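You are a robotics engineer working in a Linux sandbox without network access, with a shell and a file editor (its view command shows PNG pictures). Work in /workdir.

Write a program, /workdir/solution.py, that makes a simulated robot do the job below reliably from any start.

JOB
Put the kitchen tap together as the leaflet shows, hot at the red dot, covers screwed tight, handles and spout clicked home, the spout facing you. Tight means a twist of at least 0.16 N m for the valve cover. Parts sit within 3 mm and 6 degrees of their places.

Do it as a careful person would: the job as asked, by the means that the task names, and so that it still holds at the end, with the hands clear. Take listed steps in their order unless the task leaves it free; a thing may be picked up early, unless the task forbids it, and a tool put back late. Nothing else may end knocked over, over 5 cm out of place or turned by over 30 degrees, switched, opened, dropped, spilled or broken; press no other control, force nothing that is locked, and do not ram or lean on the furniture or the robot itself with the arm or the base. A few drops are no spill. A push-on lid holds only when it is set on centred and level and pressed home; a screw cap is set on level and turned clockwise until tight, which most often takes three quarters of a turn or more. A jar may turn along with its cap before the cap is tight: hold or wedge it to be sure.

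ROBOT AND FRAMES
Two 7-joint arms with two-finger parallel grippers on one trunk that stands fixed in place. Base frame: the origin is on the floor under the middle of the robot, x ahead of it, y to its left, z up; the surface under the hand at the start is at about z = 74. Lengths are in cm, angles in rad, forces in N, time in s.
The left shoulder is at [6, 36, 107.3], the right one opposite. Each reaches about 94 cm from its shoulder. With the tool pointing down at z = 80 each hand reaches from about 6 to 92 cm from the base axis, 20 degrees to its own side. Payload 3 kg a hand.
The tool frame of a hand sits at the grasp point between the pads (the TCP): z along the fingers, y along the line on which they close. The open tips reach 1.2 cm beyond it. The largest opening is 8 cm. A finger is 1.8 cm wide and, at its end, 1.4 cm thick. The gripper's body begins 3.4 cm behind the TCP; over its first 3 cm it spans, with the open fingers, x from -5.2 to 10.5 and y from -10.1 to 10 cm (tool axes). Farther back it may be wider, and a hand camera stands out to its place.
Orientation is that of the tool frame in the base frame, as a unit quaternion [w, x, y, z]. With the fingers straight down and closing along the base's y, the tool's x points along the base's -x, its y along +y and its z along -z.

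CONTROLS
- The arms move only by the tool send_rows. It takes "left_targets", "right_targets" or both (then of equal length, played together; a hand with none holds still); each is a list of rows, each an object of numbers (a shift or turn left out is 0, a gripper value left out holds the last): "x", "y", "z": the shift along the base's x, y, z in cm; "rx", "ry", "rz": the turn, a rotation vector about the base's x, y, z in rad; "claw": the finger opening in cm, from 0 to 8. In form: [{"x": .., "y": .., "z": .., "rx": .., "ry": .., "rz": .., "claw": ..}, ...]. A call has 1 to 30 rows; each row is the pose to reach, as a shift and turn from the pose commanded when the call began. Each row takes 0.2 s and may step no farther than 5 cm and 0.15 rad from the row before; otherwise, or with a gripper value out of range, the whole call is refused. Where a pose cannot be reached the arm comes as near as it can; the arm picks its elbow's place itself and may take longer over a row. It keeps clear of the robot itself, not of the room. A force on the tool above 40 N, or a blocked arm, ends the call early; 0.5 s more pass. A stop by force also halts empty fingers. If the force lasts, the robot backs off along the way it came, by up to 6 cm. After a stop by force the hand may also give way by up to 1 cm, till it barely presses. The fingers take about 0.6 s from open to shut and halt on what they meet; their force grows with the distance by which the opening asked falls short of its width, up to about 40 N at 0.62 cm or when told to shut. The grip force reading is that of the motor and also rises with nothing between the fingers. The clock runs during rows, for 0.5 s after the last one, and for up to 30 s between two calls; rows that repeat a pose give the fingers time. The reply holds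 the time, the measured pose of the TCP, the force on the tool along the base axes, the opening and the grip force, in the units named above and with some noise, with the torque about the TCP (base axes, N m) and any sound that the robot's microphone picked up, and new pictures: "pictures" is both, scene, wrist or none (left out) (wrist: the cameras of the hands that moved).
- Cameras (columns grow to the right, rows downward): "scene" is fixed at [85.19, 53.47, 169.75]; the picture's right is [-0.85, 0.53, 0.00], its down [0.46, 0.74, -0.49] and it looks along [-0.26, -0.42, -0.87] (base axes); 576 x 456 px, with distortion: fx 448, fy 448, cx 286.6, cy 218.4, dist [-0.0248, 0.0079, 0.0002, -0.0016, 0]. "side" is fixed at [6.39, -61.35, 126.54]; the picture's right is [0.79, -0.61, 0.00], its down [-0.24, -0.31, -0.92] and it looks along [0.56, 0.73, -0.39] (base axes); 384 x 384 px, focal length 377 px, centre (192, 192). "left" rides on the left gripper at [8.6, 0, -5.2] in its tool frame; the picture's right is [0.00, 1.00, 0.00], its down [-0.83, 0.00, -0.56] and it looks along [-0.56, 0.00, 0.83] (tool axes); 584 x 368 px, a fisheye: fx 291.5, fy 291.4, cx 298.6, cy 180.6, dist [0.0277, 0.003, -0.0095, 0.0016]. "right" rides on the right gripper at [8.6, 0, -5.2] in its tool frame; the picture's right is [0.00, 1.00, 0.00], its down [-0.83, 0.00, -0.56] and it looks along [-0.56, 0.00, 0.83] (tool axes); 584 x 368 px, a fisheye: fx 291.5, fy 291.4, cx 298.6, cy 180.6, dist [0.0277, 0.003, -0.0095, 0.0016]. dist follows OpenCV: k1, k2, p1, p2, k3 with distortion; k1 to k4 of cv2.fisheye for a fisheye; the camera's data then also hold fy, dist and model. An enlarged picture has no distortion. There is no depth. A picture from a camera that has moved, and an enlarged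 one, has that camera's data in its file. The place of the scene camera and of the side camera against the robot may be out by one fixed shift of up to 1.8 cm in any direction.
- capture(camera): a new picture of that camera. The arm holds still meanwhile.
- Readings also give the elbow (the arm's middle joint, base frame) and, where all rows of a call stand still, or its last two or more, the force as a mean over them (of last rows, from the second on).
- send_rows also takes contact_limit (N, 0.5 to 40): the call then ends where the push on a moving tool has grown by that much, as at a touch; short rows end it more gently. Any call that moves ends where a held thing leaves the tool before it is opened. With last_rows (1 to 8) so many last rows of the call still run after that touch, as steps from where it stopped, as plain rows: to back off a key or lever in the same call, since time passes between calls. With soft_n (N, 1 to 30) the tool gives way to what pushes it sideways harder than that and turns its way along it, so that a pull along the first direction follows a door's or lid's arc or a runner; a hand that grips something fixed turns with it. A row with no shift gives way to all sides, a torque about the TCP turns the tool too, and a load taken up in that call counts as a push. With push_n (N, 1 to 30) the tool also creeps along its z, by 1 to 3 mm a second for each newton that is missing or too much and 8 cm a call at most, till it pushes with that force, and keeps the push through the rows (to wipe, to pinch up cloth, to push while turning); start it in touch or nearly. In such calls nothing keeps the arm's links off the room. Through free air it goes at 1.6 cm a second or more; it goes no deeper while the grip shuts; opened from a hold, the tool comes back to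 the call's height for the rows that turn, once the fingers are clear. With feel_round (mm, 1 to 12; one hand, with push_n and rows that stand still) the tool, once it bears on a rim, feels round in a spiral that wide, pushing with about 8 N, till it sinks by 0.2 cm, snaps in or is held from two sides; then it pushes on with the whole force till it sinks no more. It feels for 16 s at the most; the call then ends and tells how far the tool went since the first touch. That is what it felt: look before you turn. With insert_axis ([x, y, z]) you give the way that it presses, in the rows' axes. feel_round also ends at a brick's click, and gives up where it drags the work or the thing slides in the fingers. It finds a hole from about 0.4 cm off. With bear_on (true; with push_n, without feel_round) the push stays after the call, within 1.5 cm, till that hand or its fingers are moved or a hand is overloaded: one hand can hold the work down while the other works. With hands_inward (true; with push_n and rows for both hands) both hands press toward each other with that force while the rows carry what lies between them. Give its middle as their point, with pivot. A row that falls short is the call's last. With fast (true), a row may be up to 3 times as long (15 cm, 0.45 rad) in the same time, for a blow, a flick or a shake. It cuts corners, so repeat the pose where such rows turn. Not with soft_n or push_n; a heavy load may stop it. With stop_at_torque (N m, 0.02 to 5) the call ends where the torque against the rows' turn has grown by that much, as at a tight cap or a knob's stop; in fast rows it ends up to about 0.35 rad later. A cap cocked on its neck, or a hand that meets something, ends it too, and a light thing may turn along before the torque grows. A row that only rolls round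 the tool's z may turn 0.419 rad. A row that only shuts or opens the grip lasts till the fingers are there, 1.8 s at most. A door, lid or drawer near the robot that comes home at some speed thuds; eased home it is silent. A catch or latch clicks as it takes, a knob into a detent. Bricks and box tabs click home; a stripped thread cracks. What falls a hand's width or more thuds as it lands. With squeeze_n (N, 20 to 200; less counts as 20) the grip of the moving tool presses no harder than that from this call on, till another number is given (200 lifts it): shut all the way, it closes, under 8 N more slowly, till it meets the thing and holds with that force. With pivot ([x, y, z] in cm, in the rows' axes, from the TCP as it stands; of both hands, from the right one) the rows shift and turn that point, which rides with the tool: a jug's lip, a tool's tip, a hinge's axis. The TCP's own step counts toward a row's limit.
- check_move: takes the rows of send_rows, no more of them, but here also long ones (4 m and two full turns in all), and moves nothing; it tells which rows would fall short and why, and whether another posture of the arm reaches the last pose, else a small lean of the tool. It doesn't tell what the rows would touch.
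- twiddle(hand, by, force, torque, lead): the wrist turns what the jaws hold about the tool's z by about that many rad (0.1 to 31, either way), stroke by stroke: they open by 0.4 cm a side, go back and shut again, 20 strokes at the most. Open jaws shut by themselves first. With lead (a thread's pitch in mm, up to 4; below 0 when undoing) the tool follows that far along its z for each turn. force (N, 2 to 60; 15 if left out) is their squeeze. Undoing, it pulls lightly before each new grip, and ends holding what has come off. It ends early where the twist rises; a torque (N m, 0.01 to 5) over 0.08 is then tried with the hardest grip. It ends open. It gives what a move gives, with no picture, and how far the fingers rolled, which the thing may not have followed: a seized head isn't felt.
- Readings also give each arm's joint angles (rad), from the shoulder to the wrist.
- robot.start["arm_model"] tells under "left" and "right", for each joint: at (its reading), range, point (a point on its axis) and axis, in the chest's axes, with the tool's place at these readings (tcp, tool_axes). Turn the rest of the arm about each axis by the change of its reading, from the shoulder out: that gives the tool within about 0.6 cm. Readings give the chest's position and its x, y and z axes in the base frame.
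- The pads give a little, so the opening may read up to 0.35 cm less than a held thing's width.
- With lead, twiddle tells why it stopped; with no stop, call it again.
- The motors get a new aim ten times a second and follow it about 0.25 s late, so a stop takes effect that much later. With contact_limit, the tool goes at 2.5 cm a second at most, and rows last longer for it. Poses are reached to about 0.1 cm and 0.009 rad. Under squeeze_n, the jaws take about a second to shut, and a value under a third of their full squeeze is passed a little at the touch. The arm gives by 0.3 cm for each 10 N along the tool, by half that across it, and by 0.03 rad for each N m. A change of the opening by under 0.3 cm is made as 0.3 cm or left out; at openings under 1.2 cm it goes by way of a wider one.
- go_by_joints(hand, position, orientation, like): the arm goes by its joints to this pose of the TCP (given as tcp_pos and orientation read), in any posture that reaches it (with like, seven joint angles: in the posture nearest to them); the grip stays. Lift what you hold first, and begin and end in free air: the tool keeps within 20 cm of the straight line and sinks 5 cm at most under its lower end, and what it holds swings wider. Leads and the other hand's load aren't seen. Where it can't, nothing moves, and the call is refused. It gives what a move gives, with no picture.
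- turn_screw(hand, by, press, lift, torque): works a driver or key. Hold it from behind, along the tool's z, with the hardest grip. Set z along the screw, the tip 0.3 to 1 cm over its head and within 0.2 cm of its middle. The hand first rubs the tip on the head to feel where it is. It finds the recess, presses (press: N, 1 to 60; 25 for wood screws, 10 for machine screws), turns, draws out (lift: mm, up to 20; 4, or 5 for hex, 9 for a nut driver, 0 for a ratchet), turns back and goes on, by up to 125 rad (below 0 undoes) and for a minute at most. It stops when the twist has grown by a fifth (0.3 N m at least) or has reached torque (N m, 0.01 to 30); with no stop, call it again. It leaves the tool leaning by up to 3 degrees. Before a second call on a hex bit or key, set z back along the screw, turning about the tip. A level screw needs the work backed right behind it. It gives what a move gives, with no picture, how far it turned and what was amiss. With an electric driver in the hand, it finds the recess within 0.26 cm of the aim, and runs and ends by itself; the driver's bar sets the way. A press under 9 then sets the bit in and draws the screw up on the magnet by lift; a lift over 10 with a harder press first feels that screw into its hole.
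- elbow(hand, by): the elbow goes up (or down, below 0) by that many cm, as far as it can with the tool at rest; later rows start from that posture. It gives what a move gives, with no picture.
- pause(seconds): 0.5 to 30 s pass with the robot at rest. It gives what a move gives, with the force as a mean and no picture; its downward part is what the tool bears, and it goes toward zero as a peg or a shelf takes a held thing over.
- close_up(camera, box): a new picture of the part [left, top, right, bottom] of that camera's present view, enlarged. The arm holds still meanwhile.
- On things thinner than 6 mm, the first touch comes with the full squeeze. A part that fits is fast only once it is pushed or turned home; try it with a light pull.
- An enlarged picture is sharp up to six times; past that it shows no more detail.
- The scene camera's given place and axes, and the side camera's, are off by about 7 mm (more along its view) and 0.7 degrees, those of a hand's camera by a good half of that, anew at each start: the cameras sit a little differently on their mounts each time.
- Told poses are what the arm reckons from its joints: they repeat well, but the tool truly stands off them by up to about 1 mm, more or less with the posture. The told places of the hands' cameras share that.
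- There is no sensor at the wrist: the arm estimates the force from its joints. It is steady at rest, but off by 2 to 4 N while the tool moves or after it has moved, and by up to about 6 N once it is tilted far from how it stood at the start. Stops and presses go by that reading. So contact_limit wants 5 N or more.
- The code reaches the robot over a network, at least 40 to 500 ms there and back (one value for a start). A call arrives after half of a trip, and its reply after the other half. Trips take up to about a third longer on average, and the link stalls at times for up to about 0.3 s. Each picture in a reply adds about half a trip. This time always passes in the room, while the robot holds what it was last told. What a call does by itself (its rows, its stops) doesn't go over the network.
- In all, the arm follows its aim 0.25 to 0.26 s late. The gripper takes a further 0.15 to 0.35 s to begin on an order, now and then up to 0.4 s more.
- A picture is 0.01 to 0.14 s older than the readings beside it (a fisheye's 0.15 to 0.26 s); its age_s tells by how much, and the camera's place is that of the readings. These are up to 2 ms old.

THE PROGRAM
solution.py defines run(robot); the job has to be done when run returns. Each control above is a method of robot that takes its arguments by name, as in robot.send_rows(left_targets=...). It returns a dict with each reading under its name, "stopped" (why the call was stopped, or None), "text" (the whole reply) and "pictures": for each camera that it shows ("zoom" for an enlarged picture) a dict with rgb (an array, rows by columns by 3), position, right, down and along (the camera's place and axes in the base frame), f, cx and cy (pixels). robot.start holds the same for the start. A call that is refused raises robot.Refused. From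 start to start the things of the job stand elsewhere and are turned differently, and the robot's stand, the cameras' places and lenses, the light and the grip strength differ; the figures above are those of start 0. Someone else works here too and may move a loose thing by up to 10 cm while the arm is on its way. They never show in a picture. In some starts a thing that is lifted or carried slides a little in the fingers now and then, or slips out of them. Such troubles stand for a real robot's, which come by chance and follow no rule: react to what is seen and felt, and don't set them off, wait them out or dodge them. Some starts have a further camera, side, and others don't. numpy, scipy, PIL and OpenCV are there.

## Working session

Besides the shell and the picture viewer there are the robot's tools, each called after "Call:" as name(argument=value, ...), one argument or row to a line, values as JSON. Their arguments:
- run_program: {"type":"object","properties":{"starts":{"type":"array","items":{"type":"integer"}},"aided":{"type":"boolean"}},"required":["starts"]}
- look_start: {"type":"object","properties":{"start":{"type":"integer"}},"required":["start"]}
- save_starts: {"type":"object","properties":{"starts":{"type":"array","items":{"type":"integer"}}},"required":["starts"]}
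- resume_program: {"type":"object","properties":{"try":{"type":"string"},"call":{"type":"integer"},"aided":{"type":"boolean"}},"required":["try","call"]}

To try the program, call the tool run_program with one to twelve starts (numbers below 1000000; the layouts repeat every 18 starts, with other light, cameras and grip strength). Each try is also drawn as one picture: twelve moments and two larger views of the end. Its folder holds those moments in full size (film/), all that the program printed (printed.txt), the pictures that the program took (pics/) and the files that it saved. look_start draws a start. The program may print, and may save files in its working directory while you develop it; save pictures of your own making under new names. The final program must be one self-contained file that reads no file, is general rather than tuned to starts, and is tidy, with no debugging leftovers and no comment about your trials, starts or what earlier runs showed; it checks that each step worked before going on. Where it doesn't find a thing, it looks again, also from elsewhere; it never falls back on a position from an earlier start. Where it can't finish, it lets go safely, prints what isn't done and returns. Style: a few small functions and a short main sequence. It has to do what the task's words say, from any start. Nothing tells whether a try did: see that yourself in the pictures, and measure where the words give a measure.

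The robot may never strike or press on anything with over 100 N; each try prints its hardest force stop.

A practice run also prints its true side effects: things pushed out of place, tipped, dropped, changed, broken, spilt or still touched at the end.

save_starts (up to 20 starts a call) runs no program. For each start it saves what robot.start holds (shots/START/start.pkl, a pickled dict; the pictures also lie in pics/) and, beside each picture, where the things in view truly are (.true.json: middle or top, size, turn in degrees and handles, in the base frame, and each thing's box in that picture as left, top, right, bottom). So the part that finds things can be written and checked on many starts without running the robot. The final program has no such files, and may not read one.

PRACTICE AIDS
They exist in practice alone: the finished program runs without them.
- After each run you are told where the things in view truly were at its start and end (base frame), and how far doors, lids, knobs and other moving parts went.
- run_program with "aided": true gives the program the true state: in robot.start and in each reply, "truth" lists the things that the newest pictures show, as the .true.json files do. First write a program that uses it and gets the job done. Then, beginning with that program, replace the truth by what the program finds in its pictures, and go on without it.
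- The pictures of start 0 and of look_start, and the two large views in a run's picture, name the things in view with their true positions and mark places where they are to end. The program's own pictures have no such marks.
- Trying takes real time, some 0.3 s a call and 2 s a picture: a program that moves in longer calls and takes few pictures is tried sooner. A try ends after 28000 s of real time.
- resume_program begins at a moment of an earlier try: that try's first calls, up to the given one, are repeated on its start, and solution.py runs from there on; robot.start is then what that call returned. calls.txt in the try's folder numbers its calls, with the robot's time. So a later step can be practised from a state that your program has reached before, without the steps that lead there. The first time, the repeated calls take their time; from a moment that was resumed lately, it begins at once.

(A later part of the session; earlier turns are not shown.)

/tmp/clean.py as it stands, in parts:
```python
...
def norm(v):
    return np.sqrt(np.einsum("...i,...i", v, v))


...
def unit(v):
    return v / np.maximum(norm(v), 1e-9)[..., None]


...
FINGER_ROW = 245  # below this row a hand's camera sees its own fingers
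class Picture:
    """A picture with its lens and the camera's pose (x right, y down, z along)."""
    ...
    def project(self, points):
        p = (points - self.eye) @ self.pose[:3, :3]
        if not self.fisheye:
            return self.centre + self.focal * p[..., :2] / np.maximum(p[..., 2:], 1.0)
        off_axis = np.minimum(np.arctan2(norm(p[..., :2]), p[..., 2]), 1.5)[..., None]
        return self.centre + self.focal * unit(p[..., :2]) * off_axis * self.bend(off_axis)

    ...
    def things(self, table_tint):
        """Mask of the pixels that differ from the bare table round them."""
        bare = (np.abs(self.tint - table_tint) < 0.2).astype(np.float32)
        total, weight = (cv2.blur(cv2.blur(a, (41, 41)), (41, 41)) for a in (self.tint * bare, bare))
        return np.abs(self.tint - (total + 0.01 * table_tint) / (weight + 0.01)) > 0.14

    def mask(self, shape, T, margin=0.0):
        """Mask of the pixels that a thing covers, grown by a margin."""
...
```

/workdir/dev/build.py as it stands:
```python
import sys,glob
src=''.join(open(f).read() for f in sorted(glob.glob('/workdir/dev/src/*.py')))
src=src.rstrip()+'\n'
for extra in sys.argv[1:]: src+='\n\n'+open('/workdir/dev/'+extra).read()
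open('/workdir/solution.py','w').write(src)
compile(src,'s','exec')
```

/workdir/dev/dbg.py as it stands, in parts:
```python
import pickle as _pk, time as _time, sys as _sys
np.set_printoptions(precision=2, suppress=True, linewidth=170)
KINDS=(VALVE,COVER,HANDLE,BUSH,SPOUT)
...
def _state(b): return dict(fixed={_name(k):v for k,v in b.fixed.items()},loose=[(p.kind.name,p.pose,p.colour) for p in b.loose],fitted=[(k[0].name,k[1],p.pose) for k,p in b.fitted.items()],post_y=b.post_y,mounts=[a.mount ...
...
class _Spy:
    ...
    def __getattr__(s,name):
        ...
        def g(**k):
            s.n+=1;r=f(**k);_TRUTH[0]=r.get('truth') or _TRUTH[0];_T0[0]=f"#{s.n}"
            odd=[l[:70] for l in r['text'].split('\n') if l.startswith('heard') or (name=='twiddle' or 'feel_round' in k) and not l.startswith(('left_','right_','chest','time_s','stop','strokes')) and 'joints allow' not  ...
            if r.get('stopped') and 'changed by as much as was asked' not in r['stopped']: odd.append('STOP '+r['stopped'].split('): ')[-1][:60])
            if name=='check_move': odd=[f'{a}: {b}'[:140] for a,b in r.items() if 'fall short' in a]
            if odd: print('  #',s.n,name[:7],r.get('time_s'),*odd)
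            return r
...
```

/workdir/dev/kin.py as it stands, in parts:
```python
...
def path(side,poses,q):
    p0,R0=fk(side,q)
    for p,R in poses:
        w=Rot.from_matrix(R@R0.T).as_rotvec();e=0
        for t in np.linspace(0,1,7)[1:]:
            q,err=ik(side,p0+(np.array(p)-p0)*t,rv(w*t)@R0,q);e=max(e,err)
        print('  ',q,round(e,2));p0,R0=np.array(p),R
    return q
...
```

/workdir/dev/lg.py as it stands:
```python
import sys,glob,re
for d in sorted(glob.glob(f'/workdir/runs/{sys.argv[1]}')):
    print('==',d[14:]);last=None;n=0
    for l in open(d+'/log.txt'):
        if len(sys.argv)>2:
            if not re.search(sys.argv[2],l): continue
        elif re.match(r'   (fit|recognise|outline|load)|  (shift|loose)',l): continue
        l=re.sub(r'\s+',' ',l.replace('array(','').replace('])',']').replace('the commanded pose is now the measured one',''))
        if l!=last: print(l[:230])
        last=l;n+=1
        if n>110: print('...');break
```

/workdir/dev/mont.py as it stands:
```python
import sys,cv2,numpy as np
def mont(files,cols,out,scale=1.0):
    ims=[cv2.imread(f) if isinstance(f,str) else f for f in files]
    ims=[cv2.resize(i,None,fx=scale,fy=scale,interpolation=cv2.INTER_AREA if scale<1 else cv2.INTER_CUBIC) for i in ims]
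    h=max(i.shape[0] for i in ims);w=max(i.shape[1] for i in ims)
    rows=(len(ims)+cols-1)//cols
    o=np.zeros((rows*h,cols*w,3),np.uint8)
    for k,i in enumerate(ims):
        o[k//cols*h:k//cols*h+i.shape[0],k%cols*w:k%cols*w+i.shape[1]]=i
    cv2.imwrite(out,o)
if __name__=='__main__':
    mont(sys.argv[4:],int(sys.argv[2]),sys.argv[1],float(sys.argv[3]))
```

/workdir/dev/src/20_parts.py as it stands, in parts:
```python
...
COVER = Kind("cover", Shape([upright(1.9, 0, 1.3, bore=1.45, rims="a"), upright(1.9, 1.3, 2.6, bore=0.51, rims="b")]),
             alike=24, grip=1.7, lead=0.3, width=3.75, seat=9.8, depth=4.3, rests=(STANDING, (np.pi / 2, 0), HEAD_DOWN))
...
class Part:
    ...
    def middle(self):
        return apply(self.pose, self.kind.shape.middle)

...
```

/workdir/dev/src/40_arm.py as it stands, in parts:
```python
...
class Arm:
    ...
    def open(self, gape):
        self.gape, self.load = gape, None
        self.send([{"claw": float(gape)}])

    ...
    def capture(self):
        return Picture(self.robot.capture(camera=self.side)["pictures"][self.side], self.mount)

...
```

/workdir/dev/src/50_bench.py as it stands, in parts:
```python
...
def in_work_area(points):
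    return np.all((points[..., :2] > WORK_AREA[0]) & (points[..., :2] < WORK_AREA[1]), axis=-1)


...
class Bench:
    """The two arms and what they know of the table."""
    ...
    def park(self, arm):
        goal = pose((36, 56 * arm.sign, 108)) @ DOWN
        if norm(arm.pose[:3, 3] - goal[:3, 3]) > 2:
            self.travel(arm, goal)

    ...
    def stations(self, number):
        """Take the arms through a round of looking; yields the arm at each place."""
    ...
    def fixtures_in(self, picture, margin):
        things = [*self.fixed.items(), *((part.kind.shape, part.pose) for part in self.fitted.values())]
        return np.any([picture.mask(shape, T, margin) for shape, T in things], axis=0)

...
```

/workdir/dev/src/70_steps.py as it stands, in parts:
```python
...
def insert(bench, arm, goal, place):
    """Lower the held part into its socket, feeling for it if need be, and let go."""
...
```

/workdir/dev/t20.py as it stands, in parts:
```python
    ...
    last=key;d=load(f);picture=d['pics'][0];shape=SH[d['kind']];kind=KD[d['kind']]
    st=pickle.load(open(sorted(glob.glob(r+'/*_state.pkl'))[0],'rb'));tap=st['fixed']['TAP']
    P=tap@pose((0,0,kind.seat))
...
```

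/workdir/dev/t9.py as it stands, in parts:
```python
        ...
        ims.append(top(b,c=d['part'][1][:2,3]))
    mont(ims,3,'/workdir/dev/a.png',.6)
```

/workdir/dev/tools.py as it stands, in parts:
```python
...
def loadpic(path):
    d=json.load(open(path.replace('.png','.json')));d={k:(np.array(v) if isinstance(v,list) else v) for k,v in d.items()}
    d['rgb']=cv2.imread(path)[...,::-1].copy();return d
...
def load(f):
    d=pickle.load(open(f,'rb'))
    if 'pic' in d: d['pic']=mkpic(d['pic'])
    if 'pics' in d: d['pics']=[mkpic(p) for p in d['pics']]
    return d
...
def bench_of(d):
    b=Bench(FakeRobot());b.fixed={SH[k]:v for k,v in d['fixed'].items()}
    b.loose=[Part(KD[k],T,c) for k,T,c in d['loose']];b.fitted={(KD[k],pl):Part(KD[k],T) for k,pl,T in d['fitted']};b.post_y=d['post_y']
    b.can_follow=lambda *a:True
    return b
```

```bash
cd /workdir/dev; python3 lg.py 031_start58 | head -80; echo; sed -n '1,400p' ../runs/031_start58/calls.txt | sed -n '185,240p' | cut -c1-220
```

```text
== 031_start58
SURVEY 0 
PLAN #73 valve hot [ 86.1 -15.4 74. 0. ] ('right', 2.2, [ 85.9, -15.4, 77.5, 0.1, -0.2, 0.3], [74.3, 1.4, 86. , 0.1, -0.2, 0.5], 0) cpu 0.2 
 push 8 left 0.01 off [ 0.05 -0.01] F [0.6, -0.6, -1.5] True 
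 seen valve True (-0.02, 0) 
PLAN #93 valve cold [84.5 -4.4 74. 0. ] ('right', 0.8, [84.4, -4.4, 79.7, 0. , -0.3, 3.1], [48. , 12.1, 79.7, -0.3, 0. , 1.6], 0) cpu 0.4 
 push 6 left -0.01 off [0.01 0.03] F [1.5, -0.4, 4.5] False 
PLAN #114 valve cold [48. 12. 74. 0.] ('right', 2.2, [48. , 12. , 77.5, 0. , -0. , 1.6], [ 74.4, -13.6, 86. , 0. , -0. , 1.6], 0) cpu 1.2 
 push 8 left -0.03 off [0.01 0. ] F [0.8, 1.7, -1.4] False 
 seen valve True (0.05, 0) 
PLAN #136 cover [81.1 25.3 74. 0. ] ('left', 3.8, [81.1, 25.3, 76. , -0.1, -0.1, -0.9], [74.5, 1.5, 85.8, -0.1, -0. , -1.3], 0) cpu 1.1 
 LOAD True 3.8 [ 0.01 -0.12 -0.02] [-0. -0. 0.02] true-fit None 
 push 8 left 0.83 off [0.07 0.07] F [0.3, -0.1, -0.8] True 
 seen cover False (0.47, 0) 
 touch screw_tight left [74.5 1.4 86.2 -0. -0. 0. -1.2] 
 # 160 twiddle 340.2 fingers rolled: 18.5 
 # 161 twiddle 388.6 fingers rolled: 4.555 STOP the twist at the wrist rose to the torque asked for 
 seen cover True (0.0, 0) 
SURVEY 1 
SURVEY 2 
PLAN #208 cover [71.5 23.3 74. 0. ] ('left', 3.8, [71.4, 23.4, 76. , -0.2, -0.1, -1. ], [ 74.4, -13.5, 85.8, -0.2, -0.2, -0.8], 0) cpu 1.1 
Trying again: the left arm fell short. 
 push 6 left 0.01 off [0.04 0.01] F [1.0, 0.1, -1.5] True 
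 # 233 send_ro 522.2 STOP the arm was blocked (forearm on something outside); the comm 
Trying again: the left arm met something. 
 # 238 send_ro 532.6 STOP the arm was blocked; the commanded pose is now the measured 
Trying again: the left arm met something. 
 # 243 send_ro 542.0 STOP the arm was blocked (forearm on something outside); the comm 
Trying again: the left arm met something. 
 # 246 send_ro 546.9 STOP the arm was blocked (forearm on something outside); the comm 
Trying again: the left arm met something. 
 # 251 send_ro 556.0 STOP the arm was blocked (forearm on something outside); the comm 
Trying again: the left arm met something. 
 # 256 send_ro 565.3 STOP the arm was blocked; the commanded pose is now the measured 
Trying again: the left arm met something. 
 # 261 send_ro 575.0 STOP the arm was blocked; the commanded pose is now the measured 
Trying again: the left arm met something. 
Stopped: a step failed again and again. Not done: cold cover, hot handle, cold handle, middle bush, middle spout 
 # 262 send_ro 577.1 STOP the arm was blocked; the commanded pose is now the measured 
Trying again: the left arm met something. 
 # 267 send_ro 584.4 STOP the arm was blocked; the commanded pose is now the measured 
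Trying again: the left arm met something. 
 # 270 send_ro 588.5 STOP the arm was blocked (forearm on something outside); the comm 
Trying again: the left arm met something. 
 # 273 send_ro 592.6 STOP the arm was blocked (forearm on something outside); the comm 
Trying again: the left arm met something. 
 # 275 send_ro 594.7 STOP the arm was blocked; the commanded pose is now the measured 
 # 276 send_ro 595.5 STOP the arm was blocked; the commanded pose is now the measured 
Trying again: the left arm met something. 
 # 279 send_ro 601.7 STOP the arm was blocked (forearm on something outside); the comm 
Trying again: the left arm met something. 
 # 280 send_ro 603.3 STOP the arm was blocked (forearm on something outside); the comm 
 # 284 send_ro 609.0 STOP the arm was blocked (forearm on something outside); the comm 
Trying again: the left arm met something. 
 # 289 send_ro 616.5 STOP the arm was blocked (forearm on something outside); the comm 
Trying again: the left arm met something. 
The hands could not be taken clear. 
cpu 67 

185 428.9 s send_rows
186 429.9 s send_rows
187 430.0 s capture
188 430.2 s close_up
189 434.8 s send_rows
190 434.9 s capture
191 437.4 s send_rows
192 437.5 s capture
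193 442.2 s send_rows
194 445.4 s send_rows
195 445.4 s capture
196 448.4 s send_rows
197 452.9 s send_rows
198 453.9 s send_rows
199 454.0 s capture
200 457.1 s send_rows
201 457.1 s capture
202 459.6 s send_rows
203 459.7 s capture
204 464.4 s send_rows
205 467.6 s send_rows
206 467.7 s capture
207 471.7 s send_rows
208 471.8 s check_move
209 472.5 s send_rows
210 476.1 s send_rows
211 476.2 s capture
212 476.4 s close_up
213 479.3 s send_rows
214 479.4 s close_up
215 482.5 s send_rows
216 484.1 s send_rows
217 486.3 s send_rows
218 489.4 s send_rows
219 490.3 s send_rows
220 493.2 s send_rows
221 493.2 s close_up
222 497.2 s send_rows
223 502.6 s send_rows
224 503.8 s send_rows
225 506.2 s send_rows
226 508.6 s send_rows
227 508.7 s capture
228 508.9 s close_up
229 510.6 s close_up
230 515.2 s send_rows
231 515.3 s capture
232 515.5 s close_up
233 522.2 s send_rows
234 523.0 s send_rows
235 524.9 s send_rows
236 527.1 s send_rows
237 527.2 s capture
238 532.6 s send_rows
239 533.4 s send_rows
240 535.4 s send_rows
```

```bash
cd /workdir/dev; ls ../runs/031_start58 | grep -v pkl; grep -n -E "SURVEY|recognise|loose" ../runs/031_start58/log.txt | head -50 | cut -c1-260; cat kin.py
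```

```text
calls.txt
film
film.png
log.txt
pics
printed.txt
solution.py
8:SURVEY 0
9:   recognise 3 1.31 bush  [55.45 -6.29 74.    0.    9.18] cpu 2.0
10:   recognise 4 1.08 handle hot [ 56.01 -19.74  74.     0.    -9.96] cpu 2.4
11:   recognise 5 1.03 cover  [71.56 23.48 74.    0.   -4.58] cpu 2.1
12:   recognise 6 1.05 cover  [81.09 25.26 74.    0.   -9.2 ] cpu 2.7
13:   recognise 7 0.97 valve cold [84.53 -4.39 74.    0.   30.2 ] cpu 2.5
14:   recognise 8 1.02 valve hot [ 86.06 -15.39  74.     0.   -10.9 ] cpu 2.2
15:   recognise 9 1.01 handle cold [ 50.84 -38.1   74.     0.   -12.8 ] cpu 2.3
16:   recognise 10 0.73 spout  [  77.44  -23.19   75.25   90.   -177.42] cpu 0.8
17:  loose [('bush', '', 55.4, -6.3), ('handle', 'hot', 56.0, -19.7), ('cover', '', 71.6, 23.5), ('cover', '', 81.1, 25.3), ('valve', 'cold', 84.5, -4.4), ('valve', 'hot', 86.1, -15.4), ('handle', 'cold', 50.8, -38.1), ('spout', '', 83.9, -32.9)]
40:   recognise 28 1.0 valve cold [47.98 11.97 74.    0.   -0.11] cpu 1.7
80:SURVEY 1
81:   recognise 56 0.96 cover  [71.56 23.45 74.    0.    4.58] cpu 2.0
82:  loose [('bush', '', 55.4, -6.3), ('handle', 'hot', 56.0, -19.7), ('handle', 'cold', 50.8, -38.1), ('spout', '', 83.9, -32.9)]
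83:SURVEY 2
84:   recognise 58 0.95 cover  [71.49 23.34 74.    0.    4.74] cpu 1.6
85:  loose [('bush', '', 55.4, -6.3), ('handle', 'hot', 56.0, -19.7), ('handle', 'cold', 50.8, -38.1), ('spout', '', 83.9, -32.9), ('cover', '', 71.5, 23.4)]
94:   recognise 65 0.43 cover  [42.11  5.96 74.    0.    9.13] cpu 1.6
95:   recognise 66 0.41 cover  [42.09  5.96 74.    0.   -2.28] cpu 1.7
96:   recognise 67 0.99 cover  [42.09  5.98 74.    0.    9.16] cpu 1.6
from lib0 import *
from scipy.optimize import least_squares
np.set_printoptions(precision=2,suppress=True,linewidth=150)
d=pickle.load(open('/workdir/shots/0/start.pkl','rb'));AM=d['arm_model']
def fk(side,q):
    m=AM[side];R=np.eye(3);t=np.zeros(3)
    for a,p,dq in zip(m['axis'],m['point'],np.array(q)-m['at']):
        Q=rv(np.array(a)*dq);p=np.array(p);t=t+R@(p-Q@p);R=R@Q
    return R@m['tcp']+t+[0,0,107.3],R@np.array(m['tool_axes']).T
def ik(side,p,R,q0,w=.05):
    lo,hi=np.array(AM[side]['range']).T
    def f(q):
        a,B=fk(side,q);return np.r_[a-p,20*Rot.from_matrix(B@R.T).as_rotvec(),w*(q-q0)*[1,1,3,1,1,1,1]]
    s=least_squares(f,np.clip(q0,lo+.01,hi-.01),bounds=(lo,hi),max_nfev=60);return s.x,np.linalg.norm(s.fun[:6])
def path(side,poses,q):
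    p0,R0=fk(side,q)
    for p,R in poses:
        w=Rot.from_matrix(R@R0.T).as_rotvec();e=0
        for t in np.linspace(0,1,7)[1:]:
            q,err=ik(side,p0+(np.array(p)-p0)*t,rv(w*t)@R0,q);e=max(e,err)
        print('  ',q,round(e,2));p0,R0=np.array(p),R
    return q
if __name__=='__main__':
    print(AM['right']['range'])
    for G,M in (([64,-19,75.4],[64.5,14,95]),([78,-36,75.4],[77,-3,95]),([66,-38,75.4],[64,-5,95])):
      for lean in (.35,):
        for sgn in (1,-1):
            print(G,sgn);q=np.array(AM['right']['at'])
            Rg=rv([lean,0,0])@rz(np.pi/2)@DOWN
            Rf=rv(np.pi*np.array([0,1,-1])/2**.5)@Rg
            up=np.array([G[0]-5,G[1],105.])
            path('right',[(G,Rg),(up,Rg),(up,rv([.7,0,0])@rz(np.pi/2+sgn*1.57)@DOWN),(np.array(M)+[0,-10,10],Rf),(M,Rf)],q)
```

```bash
cd /workdir/dev; ls ../runs/031_start58/pics | head -100 | tr '\n' ' '; cat tools.py | head -60
```

```text
000_left.json 000_left.png 000_right.json 000_right.png 000_scene.json 000_scene.png 000_side.json 000_side.png 003_left.json 003_left.png 006_left.json 006_left.png 008_left.json 008_left.png 012_right.json 012_right.png 015_right.json 015_right.png 017_right.json 017_right.png 021_zoom.json 021_zoom.png 022_zoom.json 022_zoom.png 023_zoom.json 023_zoom.png 026_zoom.json 026_zoom.png 027_zoom.json 027_zoom.png 029_zoom.json 029_zoom.png 030_zoom.json 030_zoom.png 033_zoom.json 033_zoom.png 034_zoom.json 034_zoom.png 036_zoom.json 036_zoom.png 037_zoom.json 037_zoom.png 043_zoom.json 043_zoom.png 044_zoom.json 044_zoom.png 045_zoom.json 045_zoom.png 047_zoom.json 047_zoom.png 048_zoom.json 048_zoom.png 051_zoom.json 051_zoom.png 052_zoom.json 052_zoom.png 054_zoom.json 054_zoom.png 055_zoom.json 055_zoom.png 058_zoom.json 058_zoom.png 059_zoom.json 059_zoom.png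 065_left.json 065_left.png 066_zoom.json 066_zoom.png 067_zoom.json 067_zoom.png 070_left.json 070_left.png 071_zoom.json 071_zoom.png 072_zoom.json 072_zoom.png 075_left.json 075_left.png 076_zoom.json 076_zoom.png 077_zoom.json 077_zoom.png 081_right.json 081_right.png 082_zoom.json 082_zoom.png 085_right.json 085_right.png 086_zoom.json 086_zoom.png 088_right.json 088_right.png 093_right.json 093_right.png 094_zoom.json 094_zoom.png 096_zoom.json 096_zoom.png 102_zoom.json 102_zoom.png import sys,glob,json,pickle,cv2,numpy as np
sys.path.insert(0,'/workdir/dev')
from mont import mont
np.set_printoptions(precision=3,suppress=True,linewidth=160)
def source(): return ''.join(open(f).read() for f in sorted(glob.glob('/workdir/dev/src/*.py')))
import types
S=types.ModuleType('S');sys.modules['S']=S
for f in sorted(glob.glob('/workdir/dev/src/*.py')): exec(compile(open(f).read(),f,'exec'),S.__dict__)
globals().update({k:v for k,v in S.__dict__.items() if not k.startswith('__')})
def overlay(pic,items,scale=1,text=None):
    im=cv2.resize(pic.rgb[...,::-1].copy(),None,fx=scale,fy=scale,interpolation=cv2.INTER_CUBIC)
    for shape,T in items:
        for u,v in (pic.project(apply(T,shape.outline(T,pic.eye)[0]))+.5)*scale-.5:
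            if abs(u)<5000 and abs(v)<5000: cv2.circle(im,(int(u*16),int(v*16)),14,(0,255,0),-1,cv2.LINE_AA,4)
    if text: cv2.putText(im,text,(5,22),0,.7,(0,255,255),2)
    return im
def loadpic(path):
    d=json.load(open(path.replace('.png','.json')));d={k:(np.array(v) if isinstance(v,list) else v) for k,v in d.items()}
    d['rgb']=cv2.imread(path)[...,::-1].copy();return d
def mkpic(d):
    p=Picture.__new__(Picture);p.__dict__.update(d);p.smooth=cv2.GaussianBlur(p.rgb.astype(np.float32),(0,0),1.0);p.fields={};return p
def load(f):
    d=pickle.load(open(f,'rb'))
    if 'pic' in d: d['pic']=mkpic(d['pic'])
    if 'pics' in d: d['pics']=[mkpic(p) for p in d['pics']]
    return d
KINDS=(VALVE,COVER,HANDLE,BUSH,SPOUT)
SH={k.name:k.shape for k in KINDS};SH.update({k:v for k,v in S.__dict__.items() if isinstance(v,Shape)})
KD={k.name:k for k in KINDS}
def sq(im,n=584):
    s=n/max(im.shape[:2]);im=cv2.resize(im,None,fx=s,fy=s);o=np.zeros((n,n,3),np.uint8);o[:im.shape[0],:im.shape[1]]=im[:n,:n];return o

class FakeRobot:
    Refused=RuntimeError
    start=pickle.load(open('/workdir/shots/0/start.pkl','rb'))
def bench_of(d):
    b=Bench(FakeRobot());b.fixed={SH[k]:v for k,v in d['fixed'].items()}
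    b.loose=[Part(KD[k],T,c) for k,T,c in d['loose']];b.fitted={(KD[k],pl):Part(KD[k],T) for k,pl,T in d['fitted']};b.post_y=d['post_y']
    b.can_follow=lambda *a:True
    return b
```

View /workdir/runs/031_start58/film.png

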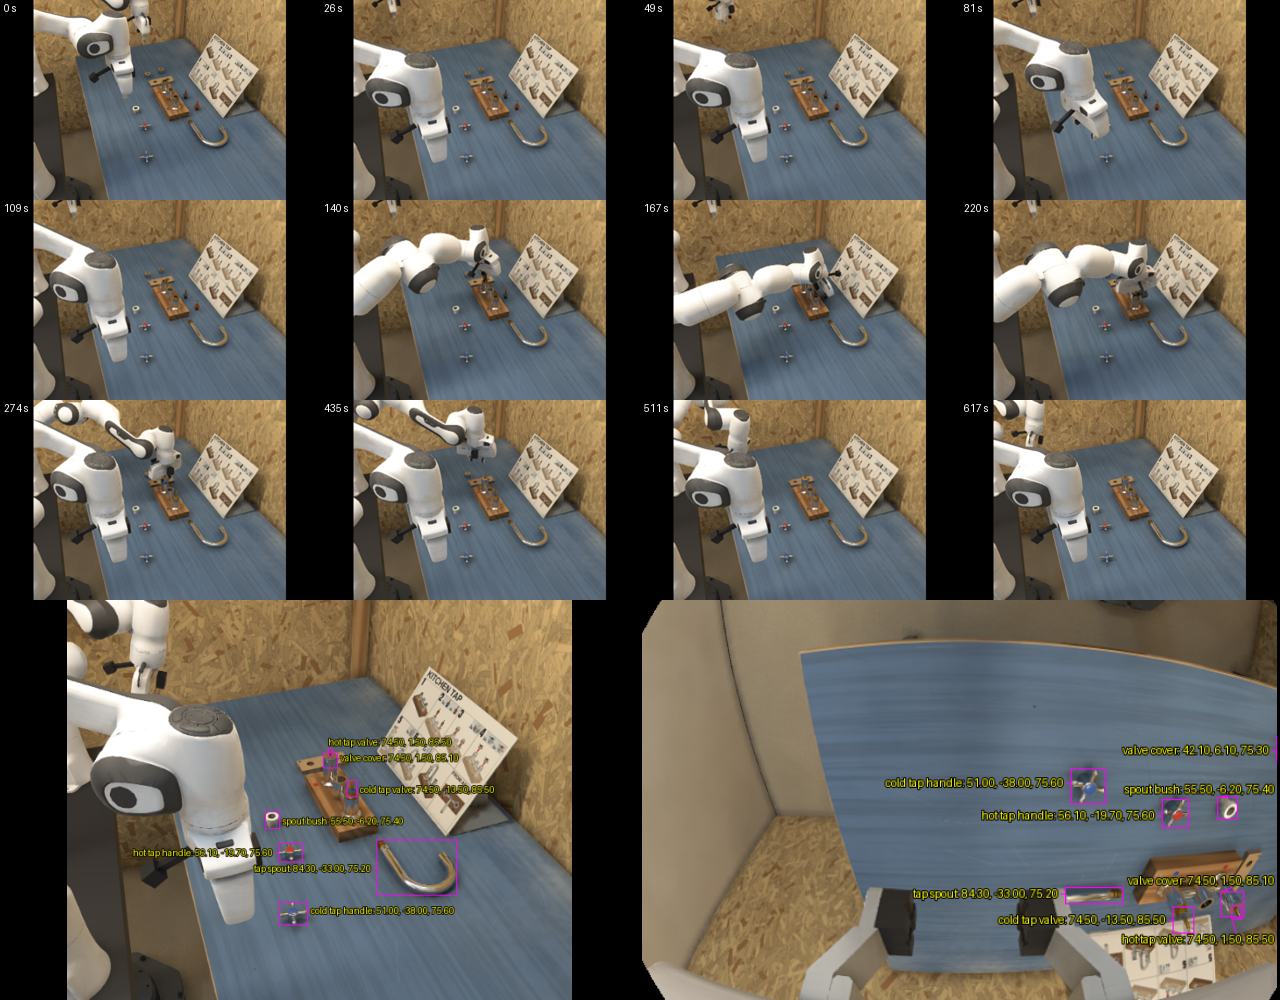

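```bash
cd /workdir/dev; ls ../runs/031_start58/pics | grep -E "left.png" | tr '\n' ' '; cat > t22.py <<'E'
from tools import *
run='/workdir/runs/031_start58'
d=pickle.load(open(sorted(glob.glob(run+'/*_state.pkl'))[0],'rb'));b=bench_of(d)
part=[p for p in b.loose if p.kind is COVER and p.middle[0]<75][0]
ims=[]
for f in sorted(glob.glob(run+'/pics/*_left.png')+glob.glob(run+'/pics/*_right.png')):
    i=int('right' in f);p=Picture(loadpic(f),d['mounts'][i])
    ground=p.ground();in_view=in_work_area(ground)&(norm(ground-p.eye)<70);in_view[FINGER_ROW:]=in_view[:2]=False
    clear=in_view&~b.fixtures_in(p,.5);things=p.things(d['tints'][i])&clear
    place=p.mask(part.kind.shape,part.pose)
    plain=(clear&place).sum()>.7*place.sum()>0 and unit(p.eye-part.middle)[2]>.7
    if plain:
        r=(things&place).sum()/place.sum();print(f[-14:],round(r,2),place.sum())
        u,v=p.project(part.middle).astype(int);c=np.pad(p.rgb[...,::-1],((40,40),(40,40),(0,0)))[v:v+80,u:u+80]
        c=cv2.resize(c,(240,240),interpolation=cv2.INTER_CUBIC);cv2.putText(c,f'{f[-14:-4]} {r:.2f}',(3,15),0,.5,(0,255,255),1);ims.append(c)
mont(ims[:15],5,'/workdir/dev/a.png',1)
E
python3 t22.py | head -40
```

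```text
000_left.png 003_left.png 006_left.png 008_left.png 065_left.png 070_left.png 075_left.png 166_left.png 199_left.png 202_left.png 204_left.png 206_left.png 220_left.png 224_left.png 226_left.png 229_left.png 246_left.png 263_left.png 268_left.png 274_left.png 279_left.png 288_left.png 293_left.png 298_left.png 305_left.png 323_left.png 328_left.png s/000_left.png 0.88 834
s/006_left.png 0.99 777
s/008_left.png 0.95 919
s/070_left.png 0.99 767
s/075_left.png 0.95 926
s/166_left.png 0.08 5009
s/199_left.png 0.68 920
s/204_left.png 0.08 1226
s/220_left.png 0.73 897
s/226_left.png 0.84 1118
s/229_left.png 0.73 1037
s/246_left.png 0.63 4923
```

View /workdir/dev/a.png

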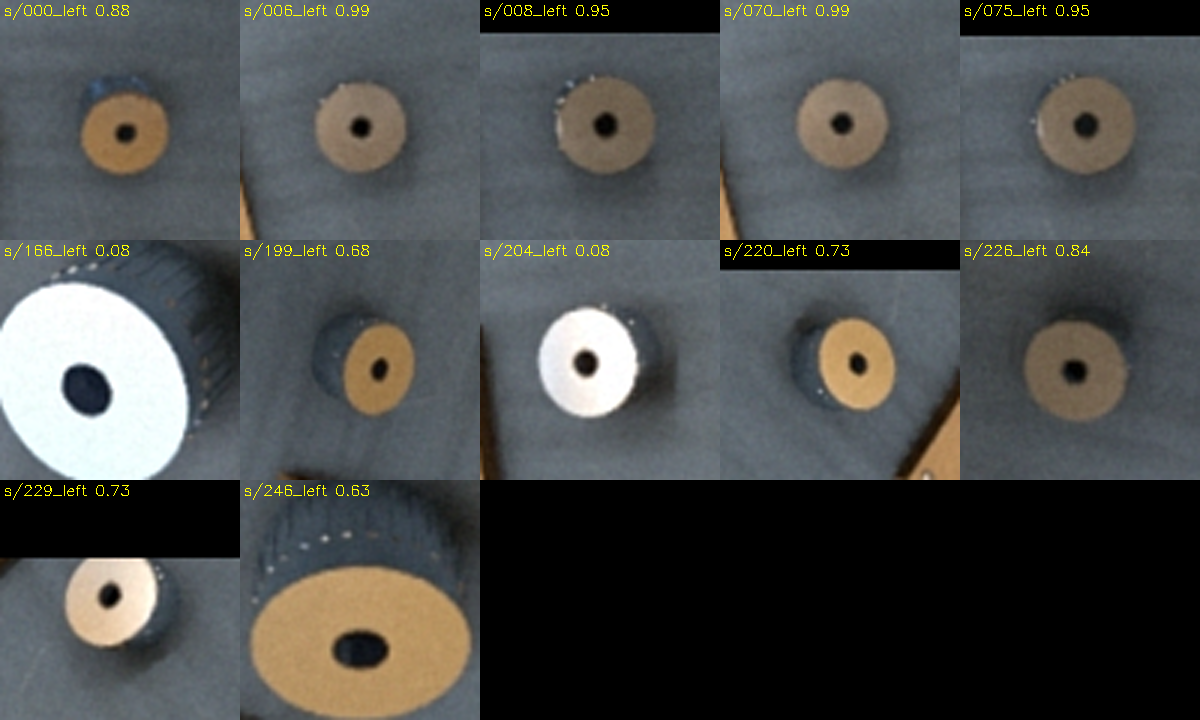

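```bash
cd /workdir/dev; cat > t23.py <<'E'
from tools import *
import os
ims=[];out=[]
for run in sorted(glob.glob('/workdir/runs/031_start*')+glob.glob('/workdir/runs/026_start*')):
    st=sorted(glob.glob(run+'/*_state.pkl'))
    d=pickle.load(open(st[0],'rb'));b=bench_of(d)
    fs=sorted(glob.glob(run+'/pics/*_left.png')+glob.glob(run+'/pics/*_right.png'))
    row=[]
    for f in fs[2:16]:
        i=int('right' in f);p=Picture(loadpic(f),d['mounts'][i])
        ground=p.ground();in_view=in_work_area(ground)&(norm(ground-p.eye)<70);in_view[FINGER_ROW:]=in_view[:2]=False
        clear=in_view&~b.fixtures_in(p,1.5)&(ground[...,0]>36)
        for q in b.loose: clear&=~p.mask(q.kind.shape,q.pose,1.5)
        bare=np.abs(p.tint-d['tints'][i])<.2;light=p.smooth.sum(2)
        clear&=~p.things(d['tints'][i])
        if clear.sum()<500: continue
        m=np.median(light[bare]);r=light[clear]/m
        row.append((round(m/3),round(float(np.percentile(r,99.5)),2)))
    print(run[14:],np.round(d['tints'],2),max(r[1] for r in row),min(r[0] for r in row),max(r[0] for r in row))
E
python3 t23.py
```

```text
026_start41 [0.15 0.21] 1.38 70 91
026_start42 [0.26 0.33] 1.33 81 120
026_start43 [0.28 0.32] 1.32 64 112
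026_start44 [0.28 0.31] 1.66 68 91
026_start45 [0.25 0.35] 1.49 74 98
026_start46 [0.31 0.32] 1.42 71 90
026_start47 [0.25 0.23] 1.37 68 82
026_start48 [0.22 0.24] 1.35 73 137
026_start49 [0.34 0.32] 1.38 67 91
026_start50 [0.22 0.18] 1.41 62 84
026_start51 [0.22 0.18] 1.37 76 101
026_start52 [0.3  0.25] 1.36 72 98
031_start53 [0.13 0.17] 1.31 70 89
031_start54 [0.26 0.29] 1.38 85 105
031_start55 [0.26 0.16] 1.44 74 94
031_start56 [0.25 0.27] 1.5 65 90
031_start57 [0.2  0.14] 1.34 57 86
031_start58 [0.15 0.21] 1.41 78 104
031_start59 [0.3  0.27] 1.3 81 95
031_start60 [0.21 0.22] 1.36 70 104
031_start61 [0.22 0.26] 1.36 72 85
031_start62 [0.2 0.2] 1.33 63 80
031_start63 [0.21 0.24] 1.46 51 79
031_start64 [0.19 0.3 ] 1.42 66 85
```

```bash
cd /workdir/dev; cp -r src src_bak_031; python3 - <<'E'
s=open('dbg.py').read()
s=s.replace("""            if name=='check_move': odd""","""            if 'left_elbow' in r:
                sides=[x for x in ('left','right') if x+'_targets' in k or k.get('hand')==x]
                for x in sides: open('joints.txt','a').write(json.dumps([s.n,x,r[x+'_tcp_pos'],r[x+'_elbow'],r[x+'_joint angles']],default=lambda a:a.tolist())+'\\n')
            if name=='check_move': odd""")
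s=s.replace("import pickle as _pk,","import json, pickle as _pk,")
open('dbg.py','w').write(s)
E
ls ../runs/031_start58/*state*; sed -n '160,184p' ../runs/031_start58/calls.txt | tr '\n' ';'
cat > m_post.py <<'E'
_STATE=sorted(__import__('glob').glob('/workdir/runs/031_start58/*_state.pkl'))[1]
def _run(robot):
    d=_pk.load(open(_STATE,'rb'));KD={k.name:k for k in KINDS}
    robot._r.start['pictures']={s:robot.capture(camera=s)['pictures'][s] for s in ('left','right')}
    b=Bench(robot);b.fixed={globals()[k]:v for k,v in d['fixed'].items()};b.post_y=d['post_y']
    b.loose=[Part(KD[k],T,c) for k,T,c in d['loose']]
    b.fitted={(KD[k],pl):Part(KD[k],T,fast=True) for k,pl,T in d['fitted']}
    for a,m,t in zip(b.arms,d['mounts'],d['tints']): a.mount,a.table_tint=m,t
    for n in (1,2):
        for arm in b.stations(n): pass
    b.park(b.arms[1])
E
python3 build.py dbg.py m_post.py; python3 -c "
import pickle;d=pickle.load(open('/workdir/shots/0/start.pkl','rb'))
import numpy as np;np.set_printoptions(precision=2,suppress=True,linewidth=150)
for s in ('left','right'):
    for k,v in d['arm_model'][s].items(): print(s,k,np.array(v).round(2).tolist())"
```

```text
../runs/031_start58/011_state.pkl
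../runs/031_start58/057_state.pkl
../runs/031_start58/059_state.pkl
160 340.2 s twiddle;161 388.6 s twiddle;162 389.7 s send_rows;163 391.7 s send_rows;164 394.5 s send_rows;165 394.6 s close_up;166 397.4 s send_rows;167 397.5 s capture;168 397.7 s close_up;169 402.5 s send_rows;170 402.6 s capture;171 405.5 s send_rows;172 405.5 s capture;173 408.3 s send_rows;174 408.4 s capture;175 410.2 s send_rows;176 413.6 s send_rows;177 413.7 s capture;178 416.6 s send_rows;179 416.7 s capture;180 419.6 s send_rows;181 419.7 s capture;182 422.4 s send_rows;183 422.4 s capture;184 424.3 s send_rows;left at [0.11, -0.26, 0.15, 2.19, 0.04, 1.2, 0.24]
left range [[-2.86, 2.86], [-1.73, 1.73], [-2.86, 2.86], [0.1, 3.04], [-2.86, 2.86], [-0.58, 3.12], [-3.65, 2.08]]
left point [[6.0, 36.0, 0.0], [6.0, 36.0, 0.0], [-2.04, 36.88, 30.55], [5.68, 34.83, 32.64], [43.32, 25.44, 26.54], [43.32, 25.44, 26.54], [51.87, 23.38, 15.84]]
left axis [[0.0, 0.0, -1.0], [0.11, 0.99, 0.0], [0.25, -0.03, -0.97], [0.25, 0.97, 0.04], [-0.91, 0.22, 0.36], [0.23, 0.97, 0.0], [0.0, -0.0, 1.0]]Traceback (most recent call last):
  File "<string>", line 5, in <module>
    for k,v in d['arm_model'][s].items(): print(s,k,np.array(v).round(2).tolist())
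                                                    ~~~~~~~~~~~~~~~~~^^^
numpy._core._exceptions._UFuncOutputCastingError: Cannot cast ufunc 'multiply' output from dtype('float64') to dtype('bool') with casting rule 'same_kind'
```

Call:
resume_program(
  try="031_start58",
  call=165,
)

```text
start 58: the program ran to its end; ended at 464 s after 26 calls; force stops 0; side effects: none; picture: runs/032_start58/film.png
truly, at the start (base frame, cm): hot tap valve middle [86.1, -15.3, 77.0], turned 139.0 degrees; cold tap valve middle [84.6, -4.3, 77.0], turned 180.0 degrees; spout bush middle [55.5, -6.2, 75.4], turned -160.0 degrees; valve cover middle [81.1, 25.4, 75.3], turned 35.0 degrees; hot tap handle middle [56.1, -19.7, 75.6], turned -100.0 degrees; valve cover middle [71.6, 23.6, 75.3], turned 119.0 degrees; cold tap handle middle [51.0, -38.0, 75.6], turned 77.0 degrees; tap spout middle [84.3, -33.0, 75.2], turned -126.0 degrees
truly, at the end (base frame, cm): hot tap valve middle [74.5, 1.5, 85.5], turned 150.0 degrees; cold tap valve middle [74.5, -13.5, 85.5], turned 90.0 degrees; spout bush middle [55.5, -6.2, 75.4], turned -160.0 degrees; valve cover middle [74.5, 1.5, 85.1], turned 14.0 degrees; hot tap handle middle [56.1, -19.7, 75.6], turned -100.0 degrees; valve cover middle [71.6, 23.6, 75.3], turned 119.0 degrees; cold tap handle middle [51.0, -38.0, 75.6], turned 77.0 degrees; tap spout middle [84.3, -33.0, 75.2], turned -126.0 degrees
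```

```bash
cd /workdir; cat runs/032_start58/joints.txt | cut -c1-170
```

```text
[3, "left", [46.95, 18.52, 100.35], [8.59, 33.91, 139.81], [0.309, -0.157, 0.147, 2.412, -0.162, 1.007, -0.871]]
[4, "left", [79.11, 13.35, 96.91], [33.7, 28.29, 122.79], [0.246, 0.822, 0.089, 1.094, -0.073, 1.225, -0.756]]
[5, "left", [76.12, 37.83, 100.03], [31.58, 35.4, 127.49], [0.068, 0.649, -0.133, 1.285, 0.08, 1.36, -0.044]]
[6, "left", [47.29, 47.09, 102.2], [6.99, 37.61, 139.9], [-0.014, -0.218, -0.199, 2.416, -0.176, 1.101, -0.55]]
[7, "left", [36.03, 56.01, 108.03], [-6.89, 36.49, 137.32], [-0.19, -0.635, -0.36, 2.611, -0.23, 1.143, -0.386]]
[8, "right", [47.0, -18.48, 100.33], [6.7, -30.2, 139.37], [-0.323, -0.222, 0.768, 2.421, -0.016, 0.986, -0.988]]
[9, "right", [79.15, -13.41, 96.93], [35.31, -32.51, 121.19], [-0.037, 0.911, 0.585, 1.059, -0.466, 1.295, -0.602]]
[10, "right", [76.03, -37.77, 100.05], [31.5, -40.7, 127.21], [-0.311, 0.677, 0.41, 1.288, -0.25, 1.372, 0.126]]
[11, "right", [47.32, -47.13, 102.21], [8.01, -33.39, 139.79], [-0.642, -0.234, 0.412, 2.417, -0.035, 1.091, -0.663]]
[12, "right", [35.99, -55.99, 107.99], [-1.3, -27.5, 137.99], [-0.75, -0.602, 0.148, 2.62, 0.093, 1.121, -0.668]]
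[13, "left", [48.85, 34.44, 104.04], [2.2, 43.0, 138.99], [0.567, -0.443, -0.489, 2.595, -0.449, 0.84, -2.18]]
[14, "left", [48.83, 34.45, 104.05], [2.01, 43.11, 138.9], [0.564, -0.449, -0.489, 2.602, -0.452, 0.829, -2.175]]
[15, "left", [71.2, 5.26, 96.4], [26.89, 21.18, 127.61], [0.717, 0.654, -0.321, 1.44, 0.059, 1.056, -1.691]]
[16, "left", [76.83, 18.25, 99.25], [26.21, 26.8, 131.2], [0.541, 0.503, -0.307, 1.712, -0.127, 0.62, -2.464]]
[17, "left", [69.94, 34.63, 101.15], [23.1, 30.1, 134.51], [0.62, 0.367, -0.677, 1.845, 0.358, 0.963, -0.564]]
[18, "left", [66.12, 43.74, 102.23], [24.41, 31.11, 133.8], [0.604, 0.433, -0.894, 1.77, 0.487, 1.283, 0.553]]
[19, "left", [35.94, 56.04, 107.95], [-11.41, 49.11, 131.69], [0.367, -0.887, -0.81, 2.576, -0.621, 1.325, -0.038]]
[20, "right", [48.87, -34.5, 104.13], [1.2, -34.8, 139.6], [-0.049, -0.401, 0.117, 2.615, -0.106, 0.77, -2.431]]
[21, "right", [48.87, -34.41, 103.95], [1.32, -34.91, 139.61], [-0.045, -0.401, 0.113, 2.62, -0.098, 0.761, -2.433]]
[22, "right", [71.22, -5.27, 96.41], [30.1, -27.3, 127.59], [0.253, 0.654, 0.29, 1.426, -0.356, 1.1, -1.478]]
[23, "right", [76.78, -18.23, 99.21], [28.09, -33.51, 131.19], [0.0, 0.504, 0.314, 1.696, -0.569, 0.682, -2.206]]
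[24, "right", [69.92, -34.63, 101.14], [23.0, -36.4, 135.22], [-0.052, 0.295, 0.063, 1.852, 0.068, 0.929, -0.387]]
[25, "right", [66.07, -43.78, 102.25], [22.81, -37.99, 135.21], [-0.054, 0.291, -0.127, 1.789, 0.194, 1.201, 0.75]]
[26, "right", [36.0, -55.97, 107.99], [-6.61, -35.91, 137.49], [-0.225, -0.628, -0.328, 2.615, -0.213, 1.14, -0.398]]
```

```bash
cd /workdir/dev; cat > m_post.py <<'E'
def _run(robot):
    s=robot._r.start
    for x in ('left','right'): print('The',x,s[x+'_tcp_pos'],s[x+'_elbow'],s[x+'_joint angles'],s[x+'_orientation'])
E
python3 build.py dbg.py m_post.py
```

```text
(no output)
```

Call:
resume_program(
  try="031_start58",
  call=219,
)

```text
start 58: the program ran to its end; ended at 490 s after 0 calls; force stops 0; side effects: tap cover cold is still touched; picture: runs/033_start58/film.png
truly, at the start (base frame, cm): hot tap valve middle [86.1, -15.3, 77.0], turned 139.0 degrees; cold tap valve middle [84.6, -4.3, 77.0], turned 180.0 degrees; spout bush middle [55.5, -6.2, 75.4], turned -160.0 degrees; valve cover middle [81.1, 25.4, 75.3], turned 35.0 degrees; hot tap handle middle [56.1, -19.7, 75.6], turned -100.0 degrees; valve cover middle [71.6, 23.6, 75.3], turned 119.0 degrees; cold tap handle middle [51.0, -38.0, 75.6], turned 77.0 degrees; tap spout middle [84.3, -33.0, 75.2], turned -126.0 degrees
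truly, at the end (base frame, cm): hot tap valve middle [74.5, 1.5, 85.5], turned 150.0 degrees; cold tap valve middle [74.5, -13.5, 85.5], turned 90.0 degrees; spout bush middle [55.5, -6.2, 75.4], turned -160.0 degrees; valve cover middle [74.5, 1.5, 85.1], turned 14.0 degrees; hot tap handle middle [56.1, -19.7, 75.6], turned -100.0 degrees; valve cover middle [72.6, -3.7, 95.5], turned 127.0 degrees; cold tap handle middle [51.0, -38.0, 75.6], turned 77.0 degrees; tap spout middle [84.3, -33.0, 75.2], turned -126.0 degrees; tap leaflet middle [105.2, -5.5, 87.3], turned -90.0 degrees
```

Call:
resume_program(
  try="031_start58",
  call=233,
)

```text
start 58: the program ran to its end; ended at 522 s after 0 calls; force stops 0; side effects: none; picture: runs/034_start58/film.png
truly, at the start (base frame, cm): hot tap valve middle [86.1, -15.3, 77.0], turned 139.0 degrees; cold tap valve middle [84.6, -4.3, 77.0], turned 180.0 degrees; spout bush middle [55.5, -6.2, 75.4], turned -160.0 degrees; valve cover middle [81.1, 25.4, 75.3], turned 35.0 degrees; hot tap handle middle [56.1, -19.7, 75.6], turned -100.0 degrees; valve cover middle [71.6, 23.6, 75.3], turned 119.0 degrees; cold tap handle middle [51.0, -38.0, 75.6], turned 77.0 degrees; tap spout middle [84.3, -33.0, 75.2], turned -126.0 degrees
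truly, at the end (base frame, cm): hot tap valve middle [74.5, 1.5, 85.5], turned 150.0 degrees; cold tap valve middle [74.5, -13.5, 85.5], turned 90.0 degrees; spout bush middle [55.5, -6.2, 75.4], turned -160.0 degrees; valve cover middle [74.5, 1.5, 85.1], turned 14.0 degrees; hot tap handle middle [56.1, -19.7, 75.6], turned -100.0 degrees; valve cover middle [42.1, 6.1, 75.3], turned 100.0 degrees; cold tap handle middle [51.0, -38.0, 75.6], turned 77.0 degrees; tap spout middle [84.3, -33.0, 75.2], turned -126.0 degrees
```

```bash
cd /workdir; cat runs/033_start58/printed.txt runs/034_start58/printed.txt
```

```text
(no output)
```

```bash
cd /workdir; cat runs/033_start58/log.txt runs/034_start58/log.txt
```

```text
The left [72.5, -3.61, 96.13] [38.29, 36.8, 112.1] [2.861, -1.41, -1.599, 1.325, -1.466, 1.328, 0.218] [0.119, 0.4, 0.907, -0.051]
The right [36.03, -55.99, 108.03] [-6.7, -36.0, 137.4] [-0.216, -0.632, -0.337, 2.615, -0.218, 1.138, -0.398] [0.001, 0.001, 1.0, -0.001]
cpu 1
The left [38.22, 21.04, 100.31] [14.79, 62.1, 124.8] [1.616, -1.089, -1.168, 2.609, -0.777, 1.353, 1.374] [-0.099, -0.151, 0.983, -0.03]
The right [36.07, -55.93, 108.09] [-6.7, -36.0, 137.4] [-0.215, -0.632, -0.335, 2.613, -0.216, 1.14, -0.396] [0.001, 0.001, 1.0, -0.001]
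cpu 0
```

```bash
cd /workdir; ls shots | tr '\n' ' '; python3 - <<'E'
import cv2,glob,sys
sys.path.insert(0,'dev')
from mont import mont
ims=[]
for s in range(53,65):
    im=cv2.imread(f'runs/031_start{s}/pics/000_left.png');cv2.putText(im,str(s),(20,30),0,1,(0,255,255),2);ims.append(im)
mont(ims,3,'dev/a.png',.7)
E
```

```text
0 1 10 11 12 13 14 15 16 17 2 3 4 5 6 7 8 9 
```

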